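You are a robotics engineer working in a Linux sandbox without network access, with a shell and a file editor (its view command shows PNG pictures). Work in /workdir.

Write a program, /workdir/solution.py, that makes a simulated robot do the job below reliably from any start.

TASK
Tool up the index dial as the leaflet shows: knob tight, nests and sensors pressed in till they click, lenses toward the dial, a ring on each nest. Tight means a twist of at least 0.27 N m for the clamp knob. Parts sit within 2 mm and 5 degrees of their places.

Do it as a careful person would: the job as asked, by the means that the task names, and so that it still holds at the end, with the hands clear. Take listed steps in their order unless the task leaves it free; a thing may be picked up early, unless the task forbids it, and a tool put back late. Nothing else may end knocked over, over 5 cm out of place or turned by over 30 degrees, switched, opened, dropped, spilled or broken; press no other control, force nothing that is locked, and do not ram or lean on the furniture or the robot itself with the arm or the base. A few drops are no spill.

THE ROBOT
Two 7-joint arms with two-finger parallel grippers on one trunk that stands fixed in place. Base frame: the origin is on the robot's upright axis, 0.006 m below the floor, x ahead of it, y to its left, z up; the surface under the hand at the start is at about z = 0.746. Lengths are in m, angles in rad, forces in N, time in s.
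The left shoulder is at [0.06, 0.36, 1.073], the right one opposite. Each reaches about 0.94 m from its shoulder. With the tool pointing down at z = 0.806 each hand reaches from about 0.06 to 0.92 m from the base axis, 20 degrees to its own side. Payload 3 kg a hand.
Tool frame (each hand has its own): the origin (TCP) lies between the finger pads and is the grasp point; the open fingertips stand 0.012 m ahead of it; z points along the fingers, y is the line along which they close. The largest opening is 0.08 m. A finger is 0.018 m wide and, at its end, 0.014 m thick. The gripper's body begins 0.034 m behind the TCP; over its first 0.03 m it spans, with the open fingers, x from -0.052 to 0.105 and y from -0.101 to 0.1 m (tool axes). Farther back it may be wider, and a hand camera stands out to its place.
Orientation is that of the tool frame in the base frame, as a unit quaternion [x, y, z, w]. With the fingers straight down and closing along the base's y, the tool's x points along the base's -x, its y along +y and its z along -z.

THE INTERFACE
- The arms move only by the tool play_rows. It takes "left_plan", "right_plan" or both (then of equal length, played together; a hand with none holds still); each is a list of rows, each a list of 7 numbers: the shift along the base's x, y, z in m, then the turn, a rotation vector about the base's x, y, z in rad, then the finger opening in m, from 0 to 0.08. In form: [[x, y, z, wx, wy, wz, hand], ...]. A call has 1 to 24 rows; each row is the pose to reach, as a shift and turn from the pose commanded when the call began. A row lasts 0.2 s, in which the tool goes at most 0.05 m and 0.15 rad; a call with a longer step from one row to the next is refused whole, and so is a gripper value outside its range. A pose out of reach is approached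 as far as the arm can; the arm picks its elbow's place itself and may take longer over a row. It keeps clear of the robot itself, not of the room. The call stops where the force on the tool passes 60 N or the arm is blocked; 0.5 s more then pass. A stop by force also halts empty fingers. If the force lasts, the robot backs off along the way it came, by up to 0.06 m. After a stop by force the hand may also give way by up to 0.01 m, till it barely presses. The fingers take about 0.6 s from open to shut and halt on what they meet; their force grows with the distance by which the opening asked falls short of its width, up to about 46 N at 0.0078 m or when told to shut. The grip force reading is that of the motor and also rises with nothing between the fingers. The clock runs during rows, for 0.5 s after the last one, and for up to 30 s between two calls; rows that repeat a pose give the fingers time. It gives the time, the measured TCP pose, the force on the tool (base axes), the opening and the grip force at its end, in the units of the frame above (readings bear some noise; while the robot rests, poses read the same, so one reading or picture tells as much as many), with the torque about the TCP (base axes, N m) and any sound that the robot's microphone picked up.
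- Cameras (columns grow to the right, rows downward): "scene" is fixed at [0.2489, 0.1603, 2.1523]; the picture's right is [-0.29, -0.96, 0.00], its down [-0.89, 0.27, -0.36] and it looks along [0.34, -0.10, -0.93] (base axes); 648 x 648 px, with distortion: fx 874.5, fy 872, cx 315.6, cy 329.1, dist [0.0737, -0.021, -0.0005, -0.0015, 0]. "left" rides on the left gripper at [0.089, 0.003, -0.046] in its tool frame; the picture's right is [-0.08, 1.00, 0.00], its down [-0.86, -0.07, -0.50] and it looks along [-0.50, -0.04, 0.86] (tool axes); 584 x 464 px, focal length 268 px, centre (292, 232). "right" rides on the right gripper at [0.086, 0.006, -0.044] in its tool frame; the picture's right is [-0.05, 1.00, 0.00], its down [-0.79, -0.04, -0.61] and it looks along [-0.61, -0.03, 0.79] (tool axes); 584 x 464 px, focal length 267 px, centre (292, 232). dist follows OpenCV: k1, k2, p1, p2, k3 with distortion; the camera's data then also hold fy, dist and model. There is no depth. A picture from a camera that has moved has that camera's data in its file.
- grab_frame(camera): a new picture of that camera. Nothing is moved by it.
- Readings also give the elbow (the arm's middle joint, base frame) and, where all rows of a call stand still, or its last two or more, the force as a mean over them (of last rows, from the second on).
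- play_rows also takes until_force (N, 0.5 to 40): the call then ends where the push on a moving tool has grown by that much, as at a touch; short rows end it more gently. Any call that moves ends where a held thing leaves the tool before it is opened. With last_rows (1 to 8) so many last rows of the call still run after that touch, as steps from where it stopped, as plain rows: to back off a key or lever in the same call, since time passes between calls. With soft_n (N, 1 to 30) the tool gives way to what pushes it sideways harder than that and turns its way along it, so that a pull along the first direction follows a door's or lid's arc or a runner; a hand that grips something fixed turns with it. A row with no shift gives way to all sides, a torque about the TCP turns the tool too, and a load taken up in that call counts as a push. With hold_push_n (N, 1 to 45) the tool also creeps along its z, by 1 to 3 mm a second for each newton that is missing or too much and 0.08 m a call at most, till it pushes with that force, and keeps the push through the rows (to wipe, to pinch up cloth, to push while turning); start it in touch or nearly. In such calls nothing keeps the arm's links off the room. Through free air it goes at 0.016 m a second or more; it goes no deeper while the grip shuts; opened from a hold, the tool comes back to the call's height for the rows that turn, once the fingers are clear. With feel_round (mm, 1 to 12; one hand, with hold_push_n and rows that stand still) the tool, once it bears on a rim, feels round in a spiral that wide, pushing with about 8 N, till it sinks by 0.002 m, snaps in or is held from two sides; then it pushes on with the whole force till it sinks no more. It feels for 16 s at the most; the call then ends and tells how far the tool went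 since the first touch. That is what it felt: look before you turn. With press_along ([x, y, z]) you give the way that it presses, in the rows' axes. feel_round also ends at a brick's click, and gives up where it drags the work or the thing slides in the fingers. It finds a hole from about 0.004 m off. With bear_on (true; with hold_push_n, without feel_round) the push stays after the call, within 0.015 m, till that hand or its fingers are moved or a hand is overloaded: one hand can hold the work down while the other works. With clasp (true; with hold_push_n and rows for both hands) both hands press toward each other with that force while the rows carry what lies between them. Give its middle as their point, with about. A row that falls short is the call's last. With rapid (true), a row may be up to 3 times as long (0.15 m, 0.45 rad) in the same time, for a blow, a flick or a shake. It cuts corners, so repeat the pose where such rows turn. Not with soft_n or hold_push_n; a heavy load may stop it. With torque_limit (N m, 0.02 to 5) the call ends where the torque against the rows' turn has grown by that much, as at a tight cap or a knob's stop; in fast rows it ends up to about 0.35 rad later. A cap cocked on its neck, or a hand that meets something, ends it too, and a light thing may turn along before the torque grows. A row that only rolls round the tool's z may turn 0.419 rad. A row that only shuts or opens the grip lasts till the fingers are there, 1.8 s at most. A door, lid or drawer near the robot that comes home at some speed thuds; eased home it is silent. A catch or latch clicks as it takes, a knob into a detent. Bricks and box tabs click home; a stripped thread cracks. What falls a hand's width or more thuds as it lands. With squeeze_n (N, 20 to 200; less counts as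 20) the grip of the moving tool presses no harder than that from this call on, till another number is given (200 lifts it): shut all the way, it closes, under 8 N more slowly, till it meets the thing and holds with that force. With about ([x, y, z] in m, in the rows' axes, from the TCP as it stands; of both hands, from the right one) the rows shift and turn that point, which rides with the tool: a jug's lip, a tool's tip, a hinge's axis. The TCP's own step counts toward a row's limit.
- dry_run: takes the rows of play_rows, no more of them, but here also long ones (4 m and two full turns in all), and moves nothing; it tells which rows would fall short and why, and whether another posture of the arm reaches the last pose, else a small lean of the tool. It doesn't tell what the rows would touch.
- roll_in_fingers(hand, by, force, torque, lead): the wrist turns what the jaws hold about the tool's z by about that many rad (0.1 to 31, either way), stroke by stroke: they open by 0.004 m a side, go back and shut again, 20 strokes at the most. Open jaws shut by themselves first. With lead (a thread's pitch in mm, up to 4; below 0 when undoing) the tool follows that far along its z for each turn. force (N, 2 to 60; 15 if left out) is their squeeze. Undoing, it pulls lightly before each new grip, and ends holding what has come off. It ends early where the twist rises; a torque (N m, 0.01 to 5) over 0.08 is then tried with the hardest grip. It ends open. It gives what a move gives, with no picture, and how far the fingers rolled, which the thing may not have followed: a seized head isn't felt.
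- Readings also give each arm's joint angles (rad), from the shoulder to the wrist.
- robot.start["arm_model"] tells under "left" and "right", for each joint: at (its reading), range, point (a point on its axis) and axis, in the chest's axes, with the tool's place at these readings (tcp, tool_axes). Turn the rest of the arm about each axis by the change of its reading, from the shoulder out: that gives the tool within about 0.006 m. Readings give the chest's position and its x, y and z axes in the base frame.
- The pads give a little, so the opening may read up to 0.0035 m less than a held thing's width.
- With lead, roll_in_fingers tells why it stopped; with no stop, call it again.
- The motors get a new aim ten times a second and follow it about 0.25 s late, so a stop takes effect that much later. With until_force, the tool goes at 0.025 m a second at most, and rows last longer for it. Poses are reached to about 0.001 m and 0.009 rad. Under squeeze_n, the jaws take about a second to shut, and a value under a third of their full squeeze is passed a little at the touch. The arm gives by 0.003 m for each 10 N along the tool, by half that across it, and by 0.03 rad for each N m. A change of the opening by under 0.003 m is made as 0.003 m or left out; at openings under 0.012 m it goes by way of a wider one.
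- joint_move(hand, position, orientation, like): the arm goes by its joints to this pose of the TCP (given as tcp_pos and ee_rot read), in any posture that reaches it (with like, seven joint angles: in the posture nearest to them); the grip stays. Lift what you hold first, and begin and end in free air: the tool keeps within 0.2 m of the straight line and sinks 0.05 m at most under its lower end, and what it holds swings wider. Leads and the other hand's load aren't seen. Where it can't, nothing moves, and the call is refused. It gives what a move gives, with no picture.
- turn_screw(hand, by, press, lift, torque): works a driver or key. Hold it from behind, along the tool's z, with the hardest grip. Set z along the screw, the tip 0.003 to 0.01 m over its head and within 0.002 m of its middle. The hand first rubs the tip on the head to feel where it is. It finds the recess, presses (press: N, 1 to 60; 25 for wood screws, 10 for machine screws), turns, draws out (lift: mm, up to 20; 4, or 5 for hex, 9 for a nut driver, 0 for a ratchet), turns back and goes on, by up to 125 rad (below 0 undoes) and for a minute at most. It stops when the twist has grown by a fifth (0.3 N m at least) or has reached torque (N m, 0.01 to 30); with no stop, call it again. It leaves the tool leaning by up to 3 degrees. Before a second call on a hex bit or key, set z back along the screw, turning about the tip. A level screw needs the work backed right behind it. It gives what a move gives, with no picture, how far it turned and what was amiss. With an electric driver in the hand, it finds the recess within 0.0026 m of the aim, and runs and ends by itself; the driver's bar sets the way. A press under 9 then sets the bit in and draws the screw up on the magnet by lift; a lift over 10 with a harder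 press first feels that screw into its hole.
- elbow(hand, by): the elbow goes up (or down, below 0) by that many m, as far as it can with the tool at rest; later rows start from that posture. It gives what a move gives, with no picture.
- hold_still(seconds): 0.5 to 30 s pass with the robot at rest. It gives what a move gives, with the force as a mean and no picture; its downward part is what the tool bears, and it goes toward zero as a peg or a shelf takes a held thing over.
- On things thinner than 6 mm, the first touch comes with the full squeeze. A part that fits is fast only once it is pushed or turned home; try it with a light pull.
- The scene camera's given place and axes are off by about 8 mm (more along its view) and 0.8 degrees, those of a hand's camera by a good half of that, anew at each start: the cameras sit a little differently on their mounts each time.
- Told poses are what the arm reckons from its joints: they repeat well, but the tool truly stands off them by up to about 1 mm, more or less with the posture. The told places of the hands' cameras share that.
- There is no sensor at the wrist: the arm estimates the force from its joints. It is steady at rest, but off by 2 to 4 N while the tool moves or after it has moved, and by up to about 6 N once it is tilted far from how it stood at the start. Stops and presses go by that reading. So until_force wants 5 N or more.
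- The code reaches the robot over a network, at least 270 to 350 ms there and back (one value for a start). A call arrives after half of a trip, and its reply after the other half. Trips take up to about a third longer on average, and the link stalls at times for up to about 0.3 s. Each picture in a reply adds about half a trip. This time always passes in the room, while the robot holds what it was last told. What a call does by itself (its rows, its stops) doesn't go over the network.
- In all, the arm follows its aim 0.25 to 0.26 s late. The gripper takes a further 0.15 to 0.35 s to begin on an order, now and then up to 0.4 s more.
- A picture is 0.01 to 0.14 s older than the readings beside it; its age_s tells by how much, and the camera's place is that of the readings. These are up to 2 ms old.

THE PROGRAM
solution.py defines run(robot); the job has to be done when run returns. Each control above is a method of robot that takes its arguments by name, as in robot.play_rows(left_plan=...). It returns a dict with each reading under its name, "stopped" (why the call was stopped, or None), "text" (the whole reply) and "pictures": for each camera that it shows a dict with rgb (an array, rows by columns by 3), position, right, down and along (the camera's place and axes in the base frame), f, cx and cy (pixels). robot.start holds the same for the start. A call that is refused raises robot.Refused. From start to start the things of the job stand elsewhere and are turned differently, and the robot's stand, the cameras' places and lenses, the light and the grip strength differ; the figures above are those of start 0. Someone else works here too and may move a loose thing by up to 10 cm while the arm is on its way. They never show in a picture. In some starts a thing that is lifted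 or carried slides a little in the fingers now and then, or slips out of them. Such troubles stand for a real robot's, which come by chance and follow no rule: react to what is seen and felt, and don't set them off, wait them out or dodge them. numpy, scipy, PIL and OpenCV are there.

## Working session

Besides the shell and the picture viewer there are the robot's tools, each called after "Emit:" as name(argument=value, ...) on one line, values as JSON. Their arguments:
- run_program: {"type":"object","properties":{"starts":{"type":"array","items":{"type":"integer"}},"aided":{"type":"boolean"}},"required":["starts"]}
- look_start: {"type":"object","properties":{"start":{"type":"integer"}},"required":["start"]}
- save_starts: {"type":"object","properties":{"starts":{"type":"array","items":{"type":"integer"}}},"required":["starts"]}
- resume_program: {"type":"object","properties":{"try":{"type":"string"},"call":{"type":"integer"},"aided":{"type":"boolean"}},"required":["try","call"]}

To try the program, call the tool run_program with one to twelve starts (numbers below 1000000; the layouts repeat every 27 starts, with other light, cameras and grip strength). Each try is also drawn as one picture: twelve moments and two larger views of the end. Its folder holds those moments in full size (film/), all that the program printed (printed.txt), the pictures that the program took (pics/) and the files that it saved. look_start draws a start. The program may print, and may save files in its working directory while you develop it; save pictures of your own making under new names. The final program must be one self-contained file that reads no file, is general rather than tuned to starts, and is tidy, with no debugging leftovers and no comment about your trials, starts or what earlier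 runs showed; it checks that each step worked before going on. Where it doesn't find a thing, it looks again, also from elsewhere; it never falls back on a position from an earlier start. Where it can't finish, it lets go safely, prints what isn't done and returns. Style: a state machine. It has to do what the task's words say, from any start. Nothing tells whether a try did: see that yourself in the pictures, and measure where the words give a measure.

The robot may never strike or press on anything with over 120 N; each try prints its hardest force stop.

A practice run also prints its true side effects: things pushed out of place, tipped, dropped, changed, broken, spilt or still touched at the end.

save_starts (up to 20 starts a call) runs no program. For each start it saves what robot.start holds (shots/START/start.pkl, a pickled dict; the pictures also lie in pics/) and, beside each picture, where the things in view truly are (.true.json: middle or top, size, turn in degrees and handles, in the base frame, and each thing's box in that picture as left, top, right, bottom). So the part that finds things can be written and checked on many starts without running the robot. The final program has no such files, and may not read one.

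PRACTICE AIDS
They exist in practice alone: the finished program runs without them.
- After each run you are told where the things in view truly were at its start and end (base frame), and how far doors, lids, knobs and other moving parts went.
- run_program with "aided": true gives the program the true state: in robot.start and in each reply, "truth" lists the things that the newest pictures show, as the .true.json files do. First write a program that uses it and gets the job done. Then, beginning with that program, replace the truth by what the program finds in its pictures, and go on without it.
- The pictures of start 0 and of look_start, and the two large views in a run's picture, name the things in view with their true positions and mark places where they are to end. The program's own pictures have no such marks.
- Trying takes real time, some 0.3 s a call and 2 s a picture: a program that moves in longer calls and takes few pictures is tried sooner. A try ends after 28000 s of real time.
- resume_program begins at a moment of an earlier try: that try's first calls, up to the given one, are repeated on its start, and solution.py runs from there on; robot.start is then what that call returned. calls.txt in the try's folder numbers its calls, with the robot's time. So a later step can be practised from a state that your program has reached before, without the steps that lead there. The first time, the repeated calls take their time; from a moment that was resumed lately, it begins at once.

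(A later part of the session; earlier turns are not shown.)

Emit:
run_program(starts=[1089,1090,1091,1092,1093,1094,1095,1096,1097], aided=true)

```text
start 1089: the program ran to its end; ended at 1436 s after 606 calls; force stops 0; side effects: none; picture: runs/025_start1089/film.png
truly, at the start (base frame, m): dial plate middle [0.564, 0.212, 0.756], turned 94.0 degrees; pull dowel middle [0.349, 0.324, 0.762], turned 6.0 degrees; pull dowel middle [0.441, -0.014, 0.762], turned -42.0 degrees; thick washer middle [0.444, 0.419, 0.747], turned -176.0 degrees; sample ring middle [0.575, -0.125, 0.762], turned -146.0 degrees; sample ring middle [0.635, -0.121, 0.762], turned -46.0 degrees; sample ring middle [0.579, -0.183, 0.762], turned 27.0 degrees; sample ring middle [0.638, -0.179, 0.762], turned 116.0 degrees; sample ring middle [0.582, -0.241, 0.762], turned -48.0 degrees; sample ring middle [0.642, -0.237, 0.762], turned -110.0 degrees; ring sensor middle [0.366, -0.142, 0.751], turned 50.0 degrees; ring sensor middle [0.617, -0.049, 0.761], turned 19.0 degrees; clamp knob middle [0.426, 0.35, 0.757], turned 100.0 degrees; ring nest middle [0.488, -0.136, 0.76], turned -8.0 degrees; ring nest middle [0.442, -0.363, 0.76], turned -114.0 degrees; ring nest middle [0.571, -0.374, 0.76], turned -14.0 degrees
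truly, at the end (base frame, m): dial plate middle [0.519, -0.011, 0.82], turned 97.0 degrees; pull dowel middle [0.479, -0.015, 0.816], turned 10.0 degrees; pull dowel middle [0.558, -0.006, 0.816], turned -33.0 degrees; thick washer middle [0.519, -0.011, 0.837], turned 60.0 degrees; sample ring middle [0.585, -0.039, 0.835], turned -116.0 degrees; sample ring middle [0.577, 0.032, 0.835], turned -114.0 degrees; sample ring middle [0.511, 0.06, 0.835], turned -24.0 degrees; sample ring middle [0.452, 0.018, 0.835], turned 177.0 degrees; sample ring middle [0.461, -0.054, 0.835], turned -38.0 degrees; sample ring middle [0.527, -0.082, 0.835], turned -87.0 degrees; ring sensor middle [0.64, -0.035, 0.823], turned -84.0 degrees; ring sensor middle [0.632, 0.04, 0.823], turned -84.0 degrees; clamp knob middle [0.52, -0.01, 0.856], turned 36.0 degrees; ring nest middle [0.461, -0.054, 0.825], turned -13.0 degrees; ring nest middle [0.527, -0.082, 0.825], turned 153.0 degrees; ring nest middle [0.453, 0.018, 0.825], turned 60.0 degrees
The index dial is tooled up.

start 1090: the program ran to its end; ended at 1495 s after 665 calls; force stops 0; side effects: none; picture: runs/025_start1090/film.png
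truly, at the start (base frame, m): dial plate middle [0.778, -0.001, 0.751], turned -112.0 degrees; pull dowel middle [0.64, -0.025, 0.757], turned 87.0 degrees; pull dowel middle [0.557, -0.1, 0.757], turned -5.0 degrees; thick washer middle [0.719, 0.279, 0.742], turned 135.0 degrees; sample ring middle [0.744, -0.341, 0.757], turned 70.0 degrees; sample ring middle [0.801, -0.359, 0.757], turned -108.0 degrees; sample ring middle [0.726, -0.396, 0.757], turned -134.0 degrees; sample ring middle [0.783, -0.414, 0.757], turned 41.0 degrees; sample ring middle [0.708, -0.451, 0.757], turned 118.0 degrees; sample ring middle [0.765, -0.47, 0.757], turned -167.0 degrees; ring sensor middle [0.53, -0.233, 0.746], turned -127.0 degrees; ring sensor middle [0.736, 0.169, 0.746], turned 25.0 degrees; clamp knob middle [0.861, 0.186, 0.752], turned 174.0 degrees; ring nest middle [0.673, -0.537, 0.755], turned 150.0 degrees; ring nest middle [0.5, -0.541, 0.755], turned 51.0 degrees; ring nest middle [0.49, -0.437, 0.755], turned -82.0 degrees
truly, at the end (base frame, m): dial plate middle [0.678, -0.188, 0.815], turned -97.0 degrees; pull dowel middle [0.718, -0.193, 0.811], turned 139.0 degrees; pull dowel middle [0.638, -0.184, 0.811], turned -109.0 degrees; thick washer middle [0.678, -0.188, 0.832], turned -168.0 degrees; sample ring middle [0.612, -0.217, 0.83], turned 12.0 degrees; sample ring middle [0.735, -0.231, 0.83], turned -68.0 degrees; sample ring middle [0.67, -0.26, 0.83], turned -114.0 degrees; sample ring middle [0.745, -0.16, 0.83], turned 54.0 degrees; sample ring middle [0.686, -0.117, 0.83], turned 142.0 degrees; sample ring middle [0.621, -0.145, 0.83], turned -94.0 degrees; ring sensor middle [0.791, -0.24, 0.818], turned -97.0 degrees; ring sensor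 middle [0.8, -0.164, 0.818], turned -97.0 degrees; clamp knob middle [0.677, -0.188, 0.851], turned 167.0 degrees; ring nest middle [0.67, -0.26, 0.82], turned -109.0 degrees; ring nest middle [0.687, -0.117, 0.82], turned 113.0 degrees; ring nest middle [0.62, -0.145, 0.82], turned 22.0 degrees
The index dial is tooled up.

start 1091: the program ran to its end; ended at 1823 s after 741 calls; force stops 0; side effects: none; picture: runs/025_start1091/film.png
truly, at the start (base frame, m): dial plate middle [0.742, 0.143, 0.75], turned -2.0 degrees; pull dowel middle [0.53, 0.129, 0.756], turned -134.0 degrees; pull dowel middle [0.592, 0.008, 0.756], turned -124.0 degrees; thick washer middle [0.672, 0.366, 0.741], turned 14.0 degrees; sample ring middle [0.771, -0.218, 0.756], turned -82.0 degrees; sample ring middle [0.83, -0.21, 0.756], turned -82.0 degrees; sample ring middle [0.778, -0.275, 0.756], turned 69.0 degrees; sample ring middle [0.838, -0.268, 0.756], turned -82.0 degrees; sample ring middle [0.786, -0.333, 0.756], turned -150.0 degrees; sample ring middle [0.845, -0.325, 0.756], turned 88.0 degrees; ring sensor middle [0.572, 0.362, 0.745], turned -174.0 degrees; ring sensor middle [0.865, -0.015, 0.745], turned -24.0 degrees; clamp knob middle [0.777, 0.35, 0.751], turned -102.0 degrees; ring nest middle [0.581, -0.075, 0.754], turned -15.0 degrees; ring nest middle [0.592, -0.156, 0.754], turned 35.0 degrees; ring nest middle [0.852, -0.448, 0.754], turned 105.0 degrees
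truly, at the end (base frame, m): dial plate middle [0.701, -0.062, 0.814], turned -86.0 degrees; pull dowel middle [0.661, -0.064, 0.81], turned 151.0 degrees; pull dowel middle [0.741, -0.058, 0.81], turned -56.0 degrees; thick washer middle [0.701, -0.061, 0.831], turned -3.0 degrees; sample ring middle [0.761, -0.021, 0.829], turned -152.0 degrees; sample ring middle [0.696, 0.011, 0.829], turned -81.0 degrees; sample ring middle [0.636, -0.03, 0.829], turned 146.0 degrees; sample ring middle [0.641, -0.102, 0.829], turned -74.0 degrees; sample ring middle [0.707, -0.133, 0.829], turned -127.0 degrees; sample ring middle [0.766, -0.093, 0.829], turned 171.0 degrees; ring sensor middle [0.816, -0.015, 0.817], turned -86.0 degrees; ring sensor middle [0.822, -0.09, 0.817], turned -86.0 degrees; clamp knob middle [0.7, -0.061, 0.85], turned 170.0 degrees; ring nest middle [0.766, -0.093, 0.819], turned -86.0 degrees; ring nest middle [0.642, -0.102, 0.819], turned 65.0 degrees; ring nest middle [0.707, -0.133, 0.819], turned -145.0 degrees
Trouble in "insert": the sensor left the right hand
Trouble in "pick": the sensor left the left hand
Trouble in "insert": the sensor left the right hand
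The index dial is tooled up.

start 1092: the program ran to its end; ended at 2004 s after 894 calls; force stops 0; side effects: none; picture: runs/025_start1092/film.png
truly, at the start (base frame, m): dial plate middle [0.507, 0.546, 0.76], turned -60.0 degrees; pull dowel middle [0.48, 0.695, 0.766], turned 76.0 degrees; pull dowel middle [0.415, 0.728, 0.766], turned 46.0 degrees; thick washer middle [0.34, 0.605, 0.751], turned -39.0 degrees; sample ring middle [0.736, 0.273, 0.766], turned 17.0 degrees; sample ring middle [0.778, 0.316, 0.766], turned 170.0 degrees; sample ring middle [0.777, 0.232, 0.766], turned -41.0 degrees; sample ring middle [0.819, 0.275, 0.766], turned -167.0 degrees; sample ring middle [0.818, 0.192, 0.766], turned -125.0 degrees; sample ring middle [0.86, 0.234, 0.766], turned 58.0 degrees; ring sensor middle [0.588, 0.159, 0.76], turned 139.0 degrees; ring sensor middle [0.304, 0.703, 0.755], turned -44.0 degrees; clamp knob middle [0.437, 0.329, 0.761], turned -153.0 degrees; ring nest middle [0.502, 0.306, 0.764], turned -146.0 degrees; ring nest middle [0.838, 0.034, 0.764], turned -83.0 degrees; ring nest middle [0.785, -0.021, 0.764], turned 161.0 degrees
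truly, at the end (base frame, m): dial plate middle [0.607, 0.36, 0.824], turned -51.0 degrees; pull dowel middle [0.638, 0.385, 0.82], turned 107.0 degrees; pull dowel middle [0.575, 0.335, 0.82], turned 76.0 degrees; thick washer middle [0.607, 0.36, 0.841], turned -45.0 degrees; sample ring middle [0.562, 0.416, 0.839], turned 154.0 degrees; sample ring middle [0.633, 0.427, 0.839], turned -95.0 degrees; sample ring middle [0.536, 0.349, 0.839], turned 16.0 degrees; sample ring middle [0.58, 0.293, 0.839], turned 164.0 degrees; sample ring middle [0.652, 0.303, 0.839], turned -103.0 degrees; sample ring middle [0.677, 0.371, 0.839], turned -43.0 degrees; ring sensor middle [0.676, 0.463, 0.827], turned -51.0 degrees; ring sensor middle [0.723, 0.404, 0.827], turned -52.0 degrees; clamp knob middle [0.606, 0.359, 0.86], turned -123.0 degrees; ring nest middle [0.535, 0.349, 0.829], turned -31.0 degrees; ring nest middle [0.678, 0.371, 0.829], turned 149.0 degrees; ring nest middle [0.652, 0.304, 0.829], turned -18.0 degrees
Trouble in "press": the sensor did not go home
The index dial is tooled up.

start 1093: the program ran to its end; ended at 1753 s after 725 calls; force stops 0; side effects: none; picture: runs/025_start1093/film.png
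truly, at the start (base frame, m): dial plate middle [0.675, 0.279, 0.754], turned -161.0 degrees; pull dowel middle [0.51, 0.343, 0.76], turned -19.0 degrees; pull dowel middle [0.407, -0.074, 0.76], turned 1.0 degrees; thick washer middle [0.423, 0.108, 0.745], turned -123.0 degrees; sample ring middle [0.636, -0.127, 0.76], turned -69.0 degrees; sample ring middle [0.692, -0.105, 0.76], turned -91.0 degrees; sample ring middle [0.657, -0.181, 0.76], turned -125.0 degrees; sample ring middle [0.713, -0.159, 0.76], turned -156.0 degrees; sample ring middle [0.678, -0.235, 0.76], turned -69.0 degrees; sample ring middle [0.734, -0.213, 0.76], turned -100.0 degrees; ring sensor middle [0.471, -0.075, 0.749], turned 8.0 degrees; ring sensor middle [0.52, -0.073, 0.753], turned 78.0 degrees; clamp knob middle [0.824, 0.348, 0.755], turned -46.0 degrees; ring nest middle [0.42, -0.142, 0.758], turned 3.0 degrees; ring nest middle [0.525, -0.372, 0.758], turned 65.0 degrees; ring nest middle [0.695, -0.373, 0.758], turned 39.0 degrees
truly, at the end (base frame, m): dial plate middle [0.573, 0.033, 0.818], turned 92.0 degrees; pull dowel middle [0.533, 0.031, 0.814], turned -20.0 degrees; pull dowel middle [0.613, 0.035, 0.814], turned 84.0 degrees; thick washer middle [0.573, 0.033, 0.835], turned -61.0 degrees; sample ring middle [0.57, 0.105, 0.833], turned -51.0 degrees; sample ring middle [0.634, 0.072, 0.833], turned -167.0 degrees; sample ring middle [0.51, 0.067, 0.833], turned -73.0 degrees; sample ring middle [0.512, -0.005, 0.833], turned -156.0 degrees; sample ring middle [0.577, -0.038, 0.833], turned -64.0 degrees; sample ring middle [0.637, 0.0, 0.833], turned -50.0 degrees; ring sensor middle [0.693, 0.0, 0.821], turned -87.0 degrees; ring sensor middle [0.69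, 0.076, 0.821], turned -87.0 degrees; clamp knob middle [0.572, 0.033, 0.854], turned -180.0 degrees; ring nest middle [0.634, 0.072, 0.822], turned 168.0 degrees; ring nest middle [0.577, -0.039, 0.822], turned 23.0 degrees; ring nest middle [0.51, 0.066, 0.822], turned -10.0 degrees
Trouble in "put_down": the nest left the left hand
Trouble in "insert": the nest left the right hand
Trouble in "insert": the nest left the right hand
The index dial is tooled up.

start 1094: the program ran to its end; ended at 1416 s after 580 calls; force stops 0; side effects: none; picture: runs/025_start1094/film.png
truly, at the start (base frame, m): dial plate middle [0.605, 0.256, 0.757], turned 54.0 degrees; pull dowel middle [0.578, 0.446, 0.763], turned -36.0 degrees; pull dowel middle [0.662, 0.421, 0.763], turned 61.0 degrees; thick washer middle [0.808, 0.404, 0.749], turned -122.0 degrees; sample ring middle [0.582, -0.167, 0.764], turned 112.0 degrees; sample ring middle [0.641, -0.175, 0.764], turned -163.0 degrees; sample ring middle [0.574, -0.225, 0.764], turned -98.0 degrees; sample ring middle [0.633, -0.233, 0.764], turned -120.0 degrees; sample ring middle [0.566, -0.282, 0.764], turned -171.0 degrees; sample ring middle [0.626, -0.29, 0.764], turned -37.0 degrees; ring sensor middle [0.39, 0.097, 0.752], turned 99.0 degrees; ring sensor middle [0.392, -0.073, 0.752], turned -120.0 degrees; clamp knob middle [0.505, 0.441, 0.759], turned -159.0 degrees; ring nest middle [0.364, -0.183, 0.762], turned -169.0 degrees; ring nest middle [0.727, 0.039, 0.762], turned 67.0 degrees; ring nest middle [0.417, 0.035, 0.762], turned -173.0 degrees
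truly, at the end (base frame, m): dial plate middle [0.537, 0.045, 0.821], turned 87.0 degrees; pull dowel middle [0.498, 0.047, 0.817], turned -14.0 degrees; pull dowel middle [0.577, 0.043, 0.818], turned 82.0 degrees; thick washer middle [0.537, 0.044, 0.839], turned -136.0 degrees; sample ring middle [0.473, 0.013, 0.837], turned 47.0 degrees; sample ring middle [0.533, -0.027, 0.837], turned -152.0 degrees; sample ring middle [0.598, 0.005, 0.837], turned -100.0 degrees; sample ring middle [0.601, 0.077, 0.837], turned -115.0 degrees; sample ring middle [0.541, 0.116, 0.837], turned -132.0 degrees; sample ring middle [0.477, 0.084, 0.837], turned 24.0 degrees; ring sensor middle [0.658, 0.076, 0.824], turned -94.0 degrees; ring sensor middle [0.654, 0.0, 0.824], turned -93.0 degrees; clamp knob middle [0.537, 0.046, 0.858], turned 127.0 degrees; ring nest middle [0.533, -0.027, 0.826], turned -151.0 degrees; ring nest middle [0.473, 0.012, 0.826], turned 112.0 degrees; ring nest middle [0.477, 0.084, 0.826], turned -88.0 degrees
The index dial is tooled up.

start 1095: the program ran to its end; ended at 1535 s after 629 calls; force stops 0; side effects: none; picture: runs/025_start1095/film.png
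truly, at the start (base frame, m): dial plate middle [0.621, 0.251, 0.749], turned -7.0 degrees; pull dowel middle [0.44, 0.063, 0.755], turned 102.0 degrees; pull dowel middle [0.425, 0.325, 0.755], turned -93.0 degrees; thick washer middle [0.418, 0.414, 0.74], turned -27.0 degrees; sample ring middle [0.593, -0.147, 0.755], turned -23.0 degrees; sample ring middle [0.649, -0.125, 0.755], turned 122.0 degrees; sample ring middle [0.614, -0.201, 0.755], turned -11.0 degrees; sample ring middle [0.67, -0.179, 0.755], turned 38.0 degrees; sample ring middle [0.635, -0.255, 0.755], turned -166.0 degrees; sample ring middle [0.691, -0.233, 0.755], turned -69.0 degrees; ring sensor middle [0.458, -0.124, 0.744], turned -2.0 degrees; ring sensor middle [0.389, 0.106, 0.744], turned -144.0 degrees; clamp knob middle [0.681, 0.438, 0.75], turned 145.0 degrees; ring nest middle [0.764, -0.161, 0.753], turned 120.0 degrees; ring nest middle [0.463, -0.38, 0.753], turned -166.0 degrees; ring nest middle [0.411, 0.001, 0.753], turned -141.0 degrees
truly, at the end (base frame, m): dial plate middle [0.545, -0.01, 0.813], turned -85.0 degrees; pull dowel middle [0.585, -0.006, 0.809], turned -7.0 degrees; pull dowel middle [0.506, -0.014, 0.809], turned -175.0 degrees; thick washer middle [0.545, -0.009, 0.83], turned -145.0 degrees; sample ring middle [0.539, 0.062, 0.828], turned -33.0 degrees; sample ring middle [0.604, 0.032, 0.828], turned 51.0 degrees; sample ring middle [0.48, 0.02, 0.828], turned 53.0 degrees; sample ring middle [0.487, -0.051, 0.828], turned 33.0 degrees; sample ring middle [0.552, -0.081, 0.828], turned -145.0 degrees; sample ring middle [0.611, -0.04, 0.828], turned 7.0 degrees; ring sensor middle [0.666, -0.037, 0.816], turned -85.0 degrees; ring sensor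 middle [0.659, 0.039, 0.816], turned -85.0 degrees; clamp knob middle [0.546, -0.008, 0.849], turned 75.0 degrees; ring nest middle [0.604, 0.032, 0.818], turned 117.0 degrees; ring nest middle [0.487, -0.051, 0.818], turned 134.0 degrees; ring nest middle [0.552, -0.081, 0.818], turned 162.0 degrees
The index dial is tooled up.

start 1096: the program ran to its end; ended at 1483 s after 647 calls; force stops 0; side effects: none; picture: runs/025_start1096/film.png
truly, at the start (base frame, m): dial plate middle [0.789, 0.123, 0.757], turned 164.0 degrees; pull dowel middle [0.583, 0.275, 0.763], turned 99.0 degrees; pull dowel middle [0.51, -0.048, 0.763], turned -97.0 degrees; thick washer middle [0.621, 0.052, 0.749], turned -16.0 degrees; sample ring middle [0.726, -0.245, 0.764], turned -81.0 degrees; sample ring middle [0.786, -0.249, 0.764], turned -45.0 degrees; sample ring middle [0.722, -0.303, 0.764], turned 148.0 degrees; sample ring middle [0.782, -0.307, 0.764], turned 68.0 degrees; sample ring middle [0.718, -0.36, 0.764], turned 97.0 degrees; sample ring middle [0.777, -0.365, 0.764], turned -108.0 degrees; ring sensor middle [0.505, 0.081, 0.752], turned 135.0 degrees; ring sensor middle [0.588, -0.273, 0.766], turned -32.0 degrees; clamp knob middle [0.663, 0.275, 0.759], turned -152.0 degrees; ring nest middle [0.535, -0.115, 0.762], turned 146.0 degrees; ring nest middle [0.547, -0.486, 0.762], turned -171.0 degrees; ring nest middle [0.504, -0.399, 0.762], turned 95.0 degrees
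truly, at the end (base frame, m): dial plate middle [0.67, -0.106, 0.821], turned 90.0 degrees; pull dowel middle [0.63, -0.106, 0.817], turned 139.0 degrees; pull dowel middle [0.71, -0.106, 0.817], turned -89.0 degrees; thick washer middle [0.67, -0.105, 0.839], turned -45.0 degrees; sample ring middle [0.732, -0.07, 0.837], turned -146.0 degrees; sample ring middle [0.669, -0.034, 0.837], turned -57.0 degrees; sample ring middle [0.607, -0.07, 0.837], turned -151.0 degrees; sample ring middle [0.607, -0.142, 0.837], turned 74.0 degrees; sample ring middle [0.669, -0.178, 0.837], turned 110.0 degrees; sample ring middle [0.731, -0.142, 0.837], turned -33.0 degrees; ring sensor middle [0.788, -0.067, 0.824], turned -90.0 degrees; ring sensor middle [0.788, -0.143, 0.824], turned -89.0 degrees; clamp knob middle [0.669, -0.105, 0.858], turned 143.0 degrees; ring nest middle [0.732, -0.142, 0.826], turned -136.0 degrees; ring nest middle [0.669, -0.034, 0.826], turned -143.0 degrees; ring nest middle [0.67, -0.178, 0.826], turned 55.0 degrees
Trouble in "press": the dowel was not felt
The index dial is tooled up.

start 1097: the program ran to its end; ended at 1585 s after 701 calls; force stops 0; side effects: none; picture: runs/025_start1097/film.png
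truly, at the start (base frame, m): dial plate middle [0.725, 0.025, 0.757], turned 148.0 degrees; pull dowel middle [0.497, -0.14, 0.763], turned -128.0 degrees; pull dowel middle [0.795, -0.188, 0.763], turned 64.0 degrees; thick washer middle [0.556, 0.204, 0.749], turned -43.0 degrees; sample ring middle [0.634, -0.341, 0.764], turned -30.0 degrees; sample ring middle [0.694, -0.351, 0.764], turned -99.0 degrees; sample ring middle [0.625, -0.399, 0.764], turned 24.0 degrees; sample ring middle [0.684, -0.408, 0.764], turned 120.0 degrees; sample ring middle [0.616, -0.456, 0.764], turned -159.0 degrees; sample ring middle [0.675, -0.466, 0.764], turned -25.0 degrees; ring sensor middle [0.685, 0.186, 0.752], turned -6.0 degrees; ring sensor middle [0.597, -0.285, 0.756], turned 98.0 degrees; clamp knob middle [0.717, 0.247, 0.759], turned 115.0 degrees; ring nest middle [0.443, -0.34, 0.762], turned 49.0 degrees; ring nest middle [0.791, -0.436, 0.762], turned 163.0 degrees; ring nest middle [0.512, -0.204, 0.762], turned 113.0 degrees
truly, at the end (base frame, m): dial plate middle [0.62, -0.175, 0.821], turned 83.0 degrees; pull dowel middle [0.66, -0.179, 0.817], turned -98.0 degrees; pull dowel middle [0.581, -0.17, 0.817], turned 63.0 degrees; thick washer middle [0.62, -0.175, 0.839], turned -80.0 degrees; sample ring middle [0.687, -0.146, 0.837], turned -92.0 degrees; sample ring middle [0.629, -0.103, 0.837], turned -117.0 degrees; sample ring middle [0.563, -0.131, 0.837], turned 96.0 degrees; sample ring middle [0.554, -0.203, 0.837], turned 136.0 degrees; sample ring middle [0.611, -0.246, 0.837], turned -138.0 degrees; sample ring middle [0.678, -0.219, 0.837], turned 39.0 degrees; ring sensor middle [0.742, -0.151, 0.824], turned -97.0 degrees; ring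 sensor middle [0.733, -0.227, 0.824], turned -97.0 degrees; clamp knob middle [0.621, -0.174, 0.858], turned 53.0 degrees; ring nest middle [0.611, -0.246, 0.826], turned -11.0 degrees; ring nest middle [0.629, -0.103, 0.826], turned -128.0 degrees; ring nest middle [0.687, -0.147, 0.826], turned 140.0 degrees
Trouble in "check": the sensor does not sit right
The index dial is tooled up.
```

```bash
cd /workdir; ls; ls dev src data | head -150; wc -l src/* solution.py
```

```text
data
dev
pics
runs
shots
solution.py
src
start0
tools_truth.py
data:
all.pkl
c5.pkl
c54.pkl
c55.pkl
c56.pkl
c57.pkl
c58.pkl
c59.pkl
c60.pkl
c61.pkl
c62.pkl
c63.pkl
c64.pkl
c65.pkl
c66.pkl
c67.pkl
c68.pkl
c69.pkl
c70.pkl
c71.pkl
c72.pkl
c73.pkl
c74.pkl
c75.pkl
c76.pkl
c77.pkl
c78.pkl
c79.pkl
c80.pkl
comp.pkl
f55_3_12.pkl
f64_3_18.pkl
f66_1_2.pkl
f67_3_12.pkl
f67_3_2.pkl
f71_3_17.pkl
f74_3_12.pkl
f75_3_2.pkl
f77_3_12.pkl
f77_3_18.pkl
f78_3_2.pkl
large.pkl
s54.pkl
s55.pkl
s56.pkl
s57.pkl
s58.pkl
s59.pkl
s60.pkl
s61.pkl
s62.pkl
s63.pkl
s64.pkl
s65.pkl
s66.pkl
s67.pkl
s68.pkl
s69.pkl
s70.pkl
s71.pkl
s72.pkl
s73.pkl
s74.pkl
s75.pkl
s76.pkl
s77.pkl
s78.pkl
s79.pkl
s80.pkl
sol_016.py
sol_017.py
sol_018.py
sol_019.py
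sol_020.py
sol_021.py
sol_025.py
t47_3.txt

dev:
base0.py
base1.py
build.sh
cal0.py
cal5.pkl
collect.py
e1.py
e10.py
e11.py
e12.py
e13.py
e14.py
e2.py
e3.py
e4.py
e5
e5.py
e6.py
e7.py
e8.py
e9.py
ed.py
endv.py
exp
geo.py
hooks.py
lg.sh
lib.py
meas.py
mont.py
show.py
t1.py
t10.py
t11.py
t12.py
t13.py
t14.py
t15.py
t16.py
t17.py
t18.py
t19.py
t2.py
t20.py
t21.py
t22.py
t23.py
t24.py
t25.py
t26.py
t27.py
t28.py
t29.py
t3.py
t30.py
t31.py
t32.py
t33.py
t34.py
t35.py
t36.py
t37.py
t38.py
t39.py
t4.py
t40.py
t41.py
t42.py
t43.py
t44.py
   109 src/p1_geometry.py
   122 src/p2_shapes.py
   201 src/p3_things.py
   260 src/p4_views.py
   329 src/p5_bench.py
   262 src/p6_arm.py
   512 src/p7_planning.py
   579 src/p8_job.py
  2454 solution.py
  4828 total
```

```bash
cd /workdir; cat dev/lg.sh; cat dev/build.sh; ls -d */ ; ls tries 2>/dev/null | tail -20
```

```text
#!/bin/sh
# lg.sh tag from to [width]
d=$(ls -d /workdir/runs/*$1 | tail -1)
sed 's/ | stops so far.*//' $d/log.txt | awk -F'[][ ]' "\$2>=$2 && \$2<=$3" | sed -E 's/^\[([0-9]+) [0-9]+s\] */\1 /; s/ +/ /g; s/\[ /[/g; s/ \]/]/g; s/ cpu [0-9]+//' | cut -c1-${4:-260}
#!/bin/sh
# build.sh [dev]  -> solution.py (with practice hooks if 'dev')
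cd /workdir; cat src/p*.py > solution.py
[ "$1" = dev ] && cat dev/hooks.py >> solution.py
python -c "import ast;ast.parse(open('/workdir/solution.py').read())" && wc -l solution.py
data/
dev/
pics/
runs/
shots/
src/
start0/
```

```bash
cd /workdir; cat src/p8_job.py
```

```text
# ---------------------------------------------------------------------------
# The job
# ---------------------------------------------------------------------------

# Camera places for a look over the table: x, y toward the arm's own side, z, yaw and pitch.
SURVEY = [(0.58, 0.10, 1.15, 70, 15), (0.60, 0.15, 1.12, 0, 30), (0.33, 0.12, 1.13, 0, 20),
          (0.40, 0.25, 1.10, -30, 55), (0.33, 0.42, 1.13, -20, 20), (0.58, 0.50, 1.12, -90, 25)]
# The outskirts of where parts may lie, in the indexer's frame.
OUTSKIRTS = np.array([(x, y, 0.02) for y in (0.48, -0.48) for x in (-0.15, 0.22)])
MOST_TROUBLES, MOST_PLANS = 10, 40  # for one seat
PRESS, STUCK = 50, 35  # in N: the push that takes any part home, the pull that frees none
IN_PLACE = {PLATE: 'line_up', KNOB: 'tighten'}  # the states that turn a part in its seat


@dataclass(eq=False)
class Seat:
    """Where a part belongs: a place (mm) in the frame of the part that bears it."""
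    kind: Kind
    base: 'Seat' = None
    place: tuple = ()
    part: Thing = None

    @property
    def pose(self):
        frame = self.base.part.pose if self.base.part else self.base.pose
        return frame @ pose_of(np.array(self.place) * MM)

    def pose_for(self, part):
        """The seat's pose, the way round that is nearest to a part's."""
        return min(self.pose @ self.kind.fits, key=lambda pose: norm(pose - part.pose))

    def has_begun(self, part):
        """Whether a part stands in the seat, if only part of the way."""
        highest = (self.kind.entry - self.kind.lead_in) * MM
        lift = Z * np.clip((part.pose - self.pose)[2, 3], 0, highest)
        return part.kind is self.kind and is_near(part, shifted(self.pose_for(part), lift), 4, 8)


def leaflet_steps(indexer):
    plate = Seat(PLATE, indexer, (0, 0, FLANGE))
    return [plate, *(Seat(DOWEL, plate, (*hole, -10)) for hole in DOWEL_HOLES),
            Seat(WASHER, plate, (0, 0, 26)), Seat(KNOB, plate, (0, 0, 35.3)),
            *(Seat(SENSOR, indexer, (*post, 57.5)) for post in POSTS),
            *(Seat(NEST, plate, (*hole, 0)) for hole in NEST_HOLES),
            *(Seat(RING, plate, (*hole, 24.3)) for hole in NEST_HOLES)]


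def offset(part, pose):
    """How far (mm) and by what angle (degrees) a part is off a pose."""
    turn = turn_between(pose, part.pose)
    if part.kind.is_round or part.kind is KNOB:
        turn = swing(pose[:3, 2], part.pose[:3, 2])
    return norm(part.middle - part.at(pose).middle) / MM, norm(turn) / DEG


def is_near(part, pose, distance, angle):
    return np.all(np.less(offset(part, pose), (distance, angle)))


class Job:
    """The state machine. Each state is a method that returns the next state."""

    def __init__(self, robot):
        # Pictures that show too little raise the last three of these.
        self.faults = Trouble, robot.Refused, ValueError, IndexError, cv2.error
        self.arms = [Arm(robot, 'left'), Arm(robot, 'right')]
        self.other = dict(zip(self.arms, self.arms[::-1]))
        self.middle = np.mean([arm.pose[1, 3] for arm in self.arms])
        self.indexer = Seat(INDEXER)
        self.seats = leaflet_steps(self.indexer)
        self.bench = self.part = self.way = None
        self.surveys = self.troubles = self.plans = self.resumptions = 0
        self.studied, self.last_states = [], collections.deque(maxlen=3)

    def run(self):
        state = self.survey
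        while state:
            self.last_states.append(state)
            try:
                state = state()
            except self.faults as trouble:
                print(f'Trouble in "{state.__name__}": {trouble}')
                self.troubles += 1
                state = self.recover if self.troubles < MOST_TROUBLES else self.finish

    # -- What the states share --

    @property
    def seat(self):
        return next((seat for seat in self.seats if not seat.part), None)

    def mounted(self):
        return [seat.part for seat in [self.indexer, *self.seats] if seat.part]

    def ghosts(self):
        """The parts that are still to come, in their places."""
        return [Thing(seat.kind, seat.pose) for seat in self.seats if not seat.part]

    def planner(self, part, *more_things):
        home = next(seat.pose for seat in self.seats if seat.kind is part.kind and not seat.part)
        return Planner(self.arms, self.bench, part, home, more_things)

    def room(self, arm, *but):
        things = self.bench.others(arm.load, *but) + self.other[arm].things()
        return Room(things, self.bench.height)

    def move(self, arm, goal):
        """Takes an arm round the obstacles; the goal counts as failed till it is reached."""
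        if norm(goal - arm.aim) > 1e-3:
            arm.raise_elbow()
            arm.failed.append(goal)
            arm.go(*(self.room(arm).route(arm, goal) if self.indexer.part else [goal]))
            arm.failed.pop()

    def park(self, arm):
        if norm((arm.parking - arm.aim)[:3, 3]) > 0.01:
            self.move(arm, arm.parking)

    def look_from(self, arm, tool):
        """A view from a tool pose, or from as near to it as the arm gets."""
        with contextlib.suppress(OutOfReach):
            self.move(arm, tool)
        return arm.look()

    def look_round(self, spot, distance, count, target=None, views=()):
        """Adds views of a spot from different sides, taken with the hands that are free."""
        views = list(views)
        free = [arm for arm in self.arms if not arm.load]
        for _ in range(count):
            options = []
            for arm in free:
                other = copy.copy(self.other[arm])
                other.pose = other.pose if other.load else other.parking
                room = Room(self.bench.others(target) + other.things(), self.bench.height)
                cost, tool = room.viewpoint(arm, other, spot, distance, views)
                if cost < np.inf:
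                    options.append((cost + norm((tool - arm.aim)[:3, 3]), arm, tool))
            if options:
                _, arm, tool = min(options, key=cost_of)
                if self.other[arm] in free:
                    self.park(self.other[arm])
                views.append(self.look_from(arm, tool))
        return views

    def restock_round(self, spot, distance):
        far = [thing for thing in self.bench.things if norm(thing.middle - spot) > 0.17]
        self.bench.take_stock(self.look_round(spot, distance, 4), STOCK, self.mounted() + far)

    def confirm_part(self, arm):
        """Fits the loose part in a hand's view; it has to be about where it was."""
        part, view = self.part, arm.look()
        others, seen = self.bench.others(part), part.at(part.pose)
        if view.shows(part.points[::10], others).mean() > 0.4:
            share = fit_pose(seen, [view], others, (2, 2, 0.7, 0.5, 0.5, 3))
            faces, _ = colour_match(seen, [view], others)
            if share < 0.3 - 0.1 * faces or not is_near(seen, part.pose, 5, 10):
                raise Trouble(f'the {part.kind.name} is not where it was')
            part.pose = seen.pose

    def refit_load(self, arm, views):
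        """Finds how the part sits in a hand, also if it has slid or turned there."""
        part = arm.load
        others = self.bench.others(part) + (arm.things() if len(views) > 1 else [])
        closing = arm.pose[:3, 1]
        faces = [part.pose[:3, :3] @ side[:3, 1] for hold in part.kind.holds for side in hold.sides]
        squared = pose_of(turn=swing(max(faces, key=closing.dot), closing) @ arm.pose[:3, :3])
        poses = [shifted(arm.pose @ turn_by(Y, angle * DEG) @ squared @ arm.load_pose, -Z * drop)
                 for angle in (0, -15, 15, -30, 30) for drop in (0, 5 * MM)] + [part.pose]
        fit = functools.partial(fit_pose, views=views, others=others, frame=arm.pose)
        best = 1.15 * fit(part, freedom=(1.2, 0.6, 0.8, 0.7, 1, 0.7)) + 0.03
        for guess in map(part.at, poses):
            share = fit(guess, freedom=(4, 1.5, 4, 5, 10, 5), reaches=(6, 4, 3, 2, 1.2))
            if share > best:
                best, part.pose = share, guess.pose
        arm.load_pose = inv(arm.pose) @ part.pose

    def sits_as_planned(self):
        return is_near(self.part, self.way.arm.pose @ inv(self.way.grip.pose), 3, 6)

    def may_have_slid(self, arm, view):
        """Whether a hand's own view casts doubt on a load that the other hand hasn't just seen."""
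        if self.last_states[0] == self.look_at_load:
            return False
        before = arm.load_pose
        self.refit_load(arm, [view])
        if self.sits_as_planned():
            return False
        arm.load_pose, arm.load.pose = before, arm.pose @ before
        return True

    def base_shift(self, seat, views):
        """The small move from where a seat is known to be to where the views show it."""
        base = seat.base.part
        seen = base.at(base.pose)
        hands = [thing for arm in self.arms if arm.load and len(views) > 1
                 for thing in arm.things()]
        fit_pose(seen, views, self.bench.others(base) + hands, (1, 1, 1, 0, 0, 0.5), (3, 2, 1.2))
        return seen.pose @ inv(base.pose)

    def is_seated(self, seat, part, views):
        """Whether the views show a part in its seat, rather than above it or not at all."""
        home = self.base_shift(seat, views) @ seat.pose_for(part)
        others = self.bench.others(part)
        lifts, turns = (0, 4, 8), spins(18, 72) if part.kind is KNOB else attitudes()
        trials = [part.at(shifted(home @ turn, Z * lift * MM)) for lift in lifts for turn in turns]
        shares = [fit_pose(trial, views, others, (0.7, 0.7, 1, 2, 2, 2)) for trial in trials]
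        seen = trials[np.argmax(np.repeat((1, 0.9, 0.9), len(turns)) * shares)]
        tell_twins_apart(seen, views, others)
        faces, _ = colour_match(seen, views, others)
        return max(shares) > 0.35 - 0.15 * faces and faces > 0.15 and is_near(seen, home, 2, 5)

    def parts_in_the_way(self, loose):
        """The loose parts that have to be moved before the next seat is filled."""
        ghost, *later = self.ghosts()
        yield from (part for part in loose if part.kind is not PLATE
                    and min(ghost.distance(part.points - Z * z).min() for z in (0, 0.02)) < 2 * MM)
        if ghost.kind is PLATE:
            plates = [part for part in loose if part.kind is PLATE]
            small = [part for part in loose if part.kind is not PLATE]
            for part in sorted(small, key=lambda part: -norm(part.middle - ghost.middle)):
                if any(norm((part.points - plate.middle)[:, :2], axis=1).min()
                       < (PLATE_RADIUS + 2) * MM for plate in plates):
                    yield part
                elif min(norm((part.middle - other.middle)[:2]) for other in later) < 0.12:
                    then = self.planner(part, ghost, *later).pick_cost(2)
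                    if then >= 2 or then > self.planner(part).pick_cost(2) + 0.8:
                        yield part

    def plan_aside(self, part):
        """Plans to put a part on the table: if need be askew, by both hands or any way up."""
        planner, ghosts = self.planner(part), self.ghosts()
        best = planner.way_aside(ghosts)
        holder = next((arm for arm in self.arms if arm.load), None)
        if best[0] > 2.5 and not holder:
            planner.try_skewed_grips()
            best = planner.way_aside(ghosts)
        if best[0] > 9:
            best = min(best, planner.way_turned_over(ghosts), key=cost_of)
        if best[0] > 9:
            lie = put_at(FINGERS_DOWN @ holder.load_pose if holder else part.pose, 0)
            turns = attitudes((0, -25, 25, -50, 50) if holder else (0,), ALL_ROUND)
            best = planner.way_aside(ghosts, 6, best, [turn @ lie for turn in turns])
        return best

    def plan_home(self, parts):
        best, chosen = NO_WAY, parts[0]
        for part in sorted(parts, key=lambda part: norm(part.middle - self.seat.pose[:3, 3])):
            if best[0] > 1.8:
                better = self.planner(part).way_home(self.ghosts(), best)
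                best, chosen = better, part if better[0] < best[0] else chosen
        return chosen, best if best[0] < 9 else self.plan_aside(chosen)

    # -- The states --

    def survey(self):
        """Looks over the whole table, each time from places a little different."""
        views, cameras = [], [arm.camera for arm in self.arms]
        nudge = heading(2.4 * self.surveys) * min(self.surveys, 1) * 0.04
        self.surveys += 1
        for arm in self.arms:
            self.park(self.other[arm])
            arm.set_opening(OPEN)
            for x, y, z, yaw, pitch in SURVEY:
                place = nudge + [x, self.middle + y * arm.side, z]
                eye = eye_pose(place, yaw * arm.side * DEG, pitch * DEG)
                views.append(self.look_from(arm, eye @ inv(arm.camera.mount)))
        if not self.indexer.part:
            calibrate(cameras, views)
            self.bench = Bench(cameras, views)
            self.bench.take_stock(views, [kind for kind in STOCK if kind.shade == METAL])
            if not {INDEXER, LEAFLET} <= {thing.kind for thing in self.bench.things}:
                raise Trouble('the indexer or the leaflet was not found')
            self.indexer.part = self.bench.things[0]
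        views += self.look_round(self.indexer.part.middle, 0.22, 4, self.indexer.part)
        for spot in carry(self.indexer.part.pose, OUTSKIRTS):
            near = [view for view in best_views(views, spot, [], 4) if norm(view.eye - spot) < 0.6]
            views += self.look_round(spot, 0.3, 3 - len(near), views=near)[len(near):]
        if not self.seats[0].part:
            calibrate(cameras, views)
            self.bench.find_table(views)
            self.bench.still_there(self.indexer.part, views)
        self.bench.take_stock(views, STOCK, self.mounted())
        for doubt in self.bench.doubts[:4]:
            if self.bench.missing(doubt.kind):
                self.restock_round(doubt.middle, 0.19)
        return self.choose if self.bench.is_complete() or self.surveys > 2 else self.survey

    def search(self):
        """Looks for the part from several sides, about where it was last."""
        if self.part in self.bench.things:
            self.bench.things.remove(self.part)
        spot = self.part.middle
        while self.bench.gaps(spot[None], self.bench.things) > 0.02:
            spot = spot - Z * 0.005
        for arm in self.arms:
            arm.set_opening(OPEN)
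        self.restock_round(spot, 0.22)
        self.part = None
        return self.choose if self.bench.is_complete() else self.survey

    def choose(self):
        """Settles which part is moved next, and how."""
        if not self.seat:
            return self.inspect
        self.plans += 1
        if self.plans > MOST_PLANS:
            return self.finish
        held = [arm.load for arm in self.arms if arm.load]
        loose = [thing for thing in self.bench.others(*self.mounted()) if thing.kind.holds]
        self.part = next(filter(self.seat.has_begun, loose), None)
        if self.part and not held and self.resumptions < 2:
            return self.resume
        parts = (held or list(itertools.islice(self.parts_in_the_way(loose), 1))
                 or [part for part in loose if part.kind is self.seat.kind])
        if not parts:
            raise Trouble(f'no {self.seat.kind.name} was found')
        if parts[0].kind is self.seat.kind:
            self.part, (_, self.way) = self.plan_home(parts)
        else:
            self.part, (_, self.way) = parts[0], self.plan_aside(parts[0])
        if not held and self.part not in self.studied and (not self.way or self.way.is_tight()):
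            return self.study
        if not held:
            return self.pick if self.way else self.drag
        if not self.way:
            raise Trouble(f'there is no place for the {self.part.kind.name}')
        return getattr(self, self.way.step)

    def study(self):
        """Takes a closer look at a part that is hard to get at."""
        self.studied.append(self.part)
        views = self.look_round(self.part.middle, 0.17, 3, self.part)
        if not self.bench.still_there(self.part, views):
            raise Trouble(f'the {self.part.kind.name} is not where it was')
        return self.choose

    def resume(self):
        """Goes on with a part that stands in its seat already."""
        self.resumptions += 1
        kind, step = self.part.kind, IN_PLACE.get(self.part.kind)
        if not step:
            return self.press if kind.pressed else self.check
        planner, best = self.planner(self.part), NO_WAY
        for arm in self.arms:
            best = planner.carry_to(arm, self.part.pose[None], kind.most_lean, step, 0, best)
        _, self.way = best
        if self.way:
            return self.pick
        return self.check if kind is PLATE else self.choose

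    def drag(self):
        """Draws a part that can't be gripped to a better place, under one fingertip."""
        _, way = self.planner(self.part).way_dragged()
        if not way:
            raise Trouble(f'there is no way to move the {self.part.kind.name}')
        arm, stroke = way.arm, (way.goal - self.part.pose)[:3, 3]
        self.park(self.other[arm])
        arm.set_opening(OPEN)
        self.move(arm, way.pick.back())
        arm.way_out = arm.aim[:3, 3]
        if not (arm.feel_in(way.pick) and arm.feel_to(shifted(arm.aim, -Z * 0.014), pace=MM)):
            raise Trouble(f'the {self.part.kind.name} was not felt where it was seen')
        arm.play([shifted(arm.aim, -Z * 2.5 * MM)])
        arm.feel_to(shifted(arm.aim, stroke), 25)
        arm.go(shifted(arm.aim, Z * 9 * MM))
        arm.way_out = arm.aim[:3, 3] + way.pick.side * HOVER
        arm.leave()
        self.part.pose = way.goal
        return self.search

    def pick(self):
        way, arm, part = self.way, self.way.arm, self.part
        self.park(self.other[arm])
        arm.set_opening(way.pick.opening)
        self.move(arm, way.pick.back())
        before = part.middle
        self.confirm_part(arm)
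        way.pick.pose = shifted(way.pick.pose, part.middle - before)
        arm.go(way.pick.back())
        arm.way_out = arm.aim[:3, 3]
        if not arm.feel_in(way.pick):
            raise Trouble(f'the hand met something on its way to the {part.kind.name}')
        self.confirm_part(arm)
        arm.grip(part, way.grip.width)
        if way.step not in IN_PLACE.values():
            if all(arm.feel_to(way.pick.back(0.02), STUCK, 4 * MM) for _ in range(2)):
                arm.let_go(way.pick.opening)
                raise Trouble(f'the {part.kind.name} is stuck')
            arm.leave()
        return getattr(self, way.step)

    def put_down(self):
        way, arm = self.way, self.way.arm
        self.park(self.other[arm])
        self.move(arm, way.end.back(0.025))
        if self.may_have_slid(arm, arm.look()):
            return self.look_at_load
        arm.go(arm.tool_for(way.goal, 8))
        arm.way_out = arm.aim[:3, 3] + Z * HOVER
        if not arm.feel_to(arm.tool_for(way.goal, -7), 6):
            raise Trouble(f'the {self.part.kind.name} did not come down on the table')
        arm.let_go(way.end.opening)
        arm.leave()
        self.part.pose = way.goal
        self.confirm_part(arm)
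        return self.choose

    def hand_over(self):
        way, giver, taker = self.way, self.way.arm, self.other[self.way.arm]
        self.park(taker)
        self.move(giver, way.end.pose)
        taker.set_opening(way.take.opening)
        self.move(taker, way.take.back())
        self.refit_load(giver, [taker.look(), giver.look()])
        if not self.sits_as_planned():
            return self.choose
        way.take.pose = self.part.pose @ way.next_grip.pose
        taker.go(way.take.back())
        taker.way_out = taker.aim[:3, 3]
        if not taker.feel_in(way.take):
            raise Trouble('the hands met before the part was reached')
        taker.grip(self.part, way.next_grip.width)
        taker.way_out, giver.way_out = None, way.end.back()[:3, 3]
        giver.let_go(way.end.opening)
        giver.leave()
        self.refit_load(taker, [taker.look(), giver.look()])
        return self.choose

    def look_at_load(self):
        """The free hand looks at how the part sits in the other one."""
        arm, = (arm for arm in self.arms if arm.load)
        self.refit_load(arm, self.look_round(self.part.middle, 0.18, 2, self.part, [arm.look()]))
        return self.choose

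    def insert(self):
        way, arm, part, kind = self.way, self.way.arm, self.part, self.part.kind

        def height():
            return (part.pose - home)[2, 3] / MM

        def is_in():
            return height() < kind.entry - kind.lead_in

        self.park(self.other[arm])
        self.move(arm, arm.tool_for(way.goal, kind.entry + 12))
        view = arm.look()
        if self.may_have_slid(arm, view):
            return self.look_at_load
        home = self.base_shift(self.seat, [view]) @ way.goal
        arm.go(arm.tool_for(home, kind.entry + 4))
        arm.way_out, arm.clicked, rest = arm.aim[:3, 3] + Z * 0.04, False, arm.force
        arm.feel_to(arm.tool_for(home, -5))
        if not is_in():
            arm.push_down(min(kind.push, 18), rest, is_in)
            if not is_in() and kind is not DOWEL:
                arm.feel_round()
            if not is_in():
                raise Trouble(f'the {kind.name} did not go in')
        arm.push_down(kind.push, rest, lambda: arm.clicked or height() < -2.5)
        self.resumptions = 0
        if kind is KNOB:
            return self.tighten
        if height() > 4.5 and not kind.pressed:
            raise Trouble(f'the {kind.name} did not go all the way down')
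        arm.let_go(way.end.opening)
        arm.leave()
        return self.press if kind.pressed and not arm.clicked else self.check

    def line_up(self):
        """Turns the plate on its spigot till its dowel holes lie over those of the flange."""
        arm, part = self.way.arm, self.part
        for _ in range(4):
            turn = turn_between(part.pose, self.seat.pose_for(part))[2]
            if abs(turn) > 0.2 * DEG:
                arm.play(arm.path(pose_of(part.middle, Z * turn) @ shifted(arm.aim, -part.middle)))
        arm.let_go(self.way.pick.opening)
        arm.leave()
        return self.check

    def tighten(self):
        arm = self.way.arm
        if not any(arm.screw_on() for _ in range(6)):
            raise Trouble('the knob did not come tight')
        arm.let_go(OPEN)
        arm.leave()
        return self.check

    def press(self):
        """Presses the part home with the shut fingers."""
        kind = self.part.kind
        top = carry(self.seat.pose, Z * kind.shape.corners[:, 2].max())
        options = {arm: self.room(arm, self.part).pressing(arm, top) for arm in self.arms}
        arm = min(self.arms, key=lambda arm: options[arm][0] + 3 * norm(arm.aim[:3, 3] - top))
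        _, access = options[arm]
        if not access:
            raise Trouble(f'there is no room to press the {kind.name}')
        self.park(self.other[arm])
        arm.set_opening(0)
        self.move(arm, access.back((kind.entry + 5) * MM))
        arm.way_out, arm.clicked, rest = access.back(0.035)[:3, 3], False, arm.force
        if not arm.feel_to(access.back(-8 * MM), pace=1.5 * MM):
            raise Trouble(f'the {kind.name} was not felt')
        arm.push_down(PRESS, rest, lambda: arm.clicked)
        if not arm.clicked and abs((arm.pose - access.pose)[2, 3]) > 3.5 * MM:
            raise Trouble(f'the {kind.name} did not go home')
        arm.leave()
        return self.check

    def check(self):
        """Looks whether the part sits right; only then does its step count as done."""
        seat, part = self.seat, self.part
        views = [arm.look() for arm in self.arms if norm(arm.aim[:3, 3] - part.middle) < 0.1]
        if part.kind is PLATE or not views or not self.is_seated(seat, part, views):
            views = self.look_round(part.middle, 0.19, 3 - len(views), part, views)
            if not self.is_seated(seat, part, views):
                self.resumptions += 1
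                raise Trouble(f'the {part.kind.name} does not sit right')
        home = seat.pose_for(part)
        if part.kind is PLATE:
            fit_pose(part, views, self.bench.others(part), (2, 2, 2, 1, 1, 3))
            turn = turn_between(home, part.pose)[2]
            part.pose = home = home @ turn_by(Z, turn)
            if abs(turn) > (0.6 + 0.3 * self.resumptions) * DEG:
                return self.resume
        seat.part, part.pose = part, home
        self.part, self.troubles, self.plans, self.resumptions = None, 0, 0, 0
        for arm in self.arms:
            arm.failed.clear()
        return self.choose

    def inspect(self):
        """Looks whether the rings, which alone lie loose, are all still on their nests."""
        views = self.look_round(self.seats[0].part.middle + Z * 0.03, 0.22, 4)
        for seat in self.seats:
            if seat.kind is RING and not self.is_seated(seat, seat.part, views):
                self.part, seat.part = seat.part, None
                raise Trouble('a ring has left its place')
        return self.finish

    def recover(self):
        """Frees the hands, and finds out what has become of the part."""
        for arm in self.arms:
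            arm.rest()
            if arm.load and not arm.holds_something():
                arm.load = None
            if arm.way_out is not None:
                arm.failed.append(arm.aim)
                if not arm.load and arm.holds_something():
                    arm.let_go(arm.gap + 8 * MM)
                arm.leave()
        if any(arm.load for arm in self.arms):
            return self.look_at_load
        return self.search if self.part else self.survey

    def finish(self):
        """Sets down what a hand still holds, clears the hands and tells what isn't done."""
        for arm in self.arms:
            with contextlib.suppress(*self.faults):
                arm.leave()
                if arm.load:
                    _, self.way = self.plan_aside(arm.load)
                    if self.way:
                        self.put_down()
            with contextlib.suppress(*self.faults):
                if arm.load:
                    arm.way_out, arm.load = arm.aim[:3, 3] + Z * 0.03, None
                    arm.feel_to(shifted(arm.aim, Z * (self.bench.height - arm.aim[2, 3])))
                    arm.let_go(arm.gap + 10 * MM)
                arm.leave()
                self.park(arm)
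        left = collections.Counter(seat.kind.name for seat in self.seats if not seat.part)
        print('Not fitted: ' + ', '.join(f'{count} x {name}' for name, count in left.items())
              if left else 'The index dial is tooled up.')


def run(robot):
    Job(robot).run()
```

```bash
cd /workdir; for t in 025_start1092 025_start1096 025_start1097; do d=$(ls -d runs/*$t | tail -1); echo == $d; grep -n -i -E "did not go home|was not felt|does not sit right" $d/log.txt $d/printed.txt | cut -c1-200; done
```

```text
== runs/025_start1092
runs/025_start1092/log.txt:326:[490 1192s] !! TROUBLE Trouble('the sensor did not go home')
runs/025_start1092/printed.txt:1:Trouble in "press": the sensor did not go home
== runs/025_start1096
runs/025_start1096/log.txt:93:[182 404s] !! TROUBLE Trouble('the dowel was not felt')
runs/025_start1096/printed.txt:1:Trouble in "press": the dowel was not felt
== runs/025_start1097
runs/025_start1097/log.txt:268:[390 991s] !! TROUBLE Trouble('the sensor does not sit right')
runs/025_start1097/printed.txt:1:Trouble in "check": the sensor does not sit right
```

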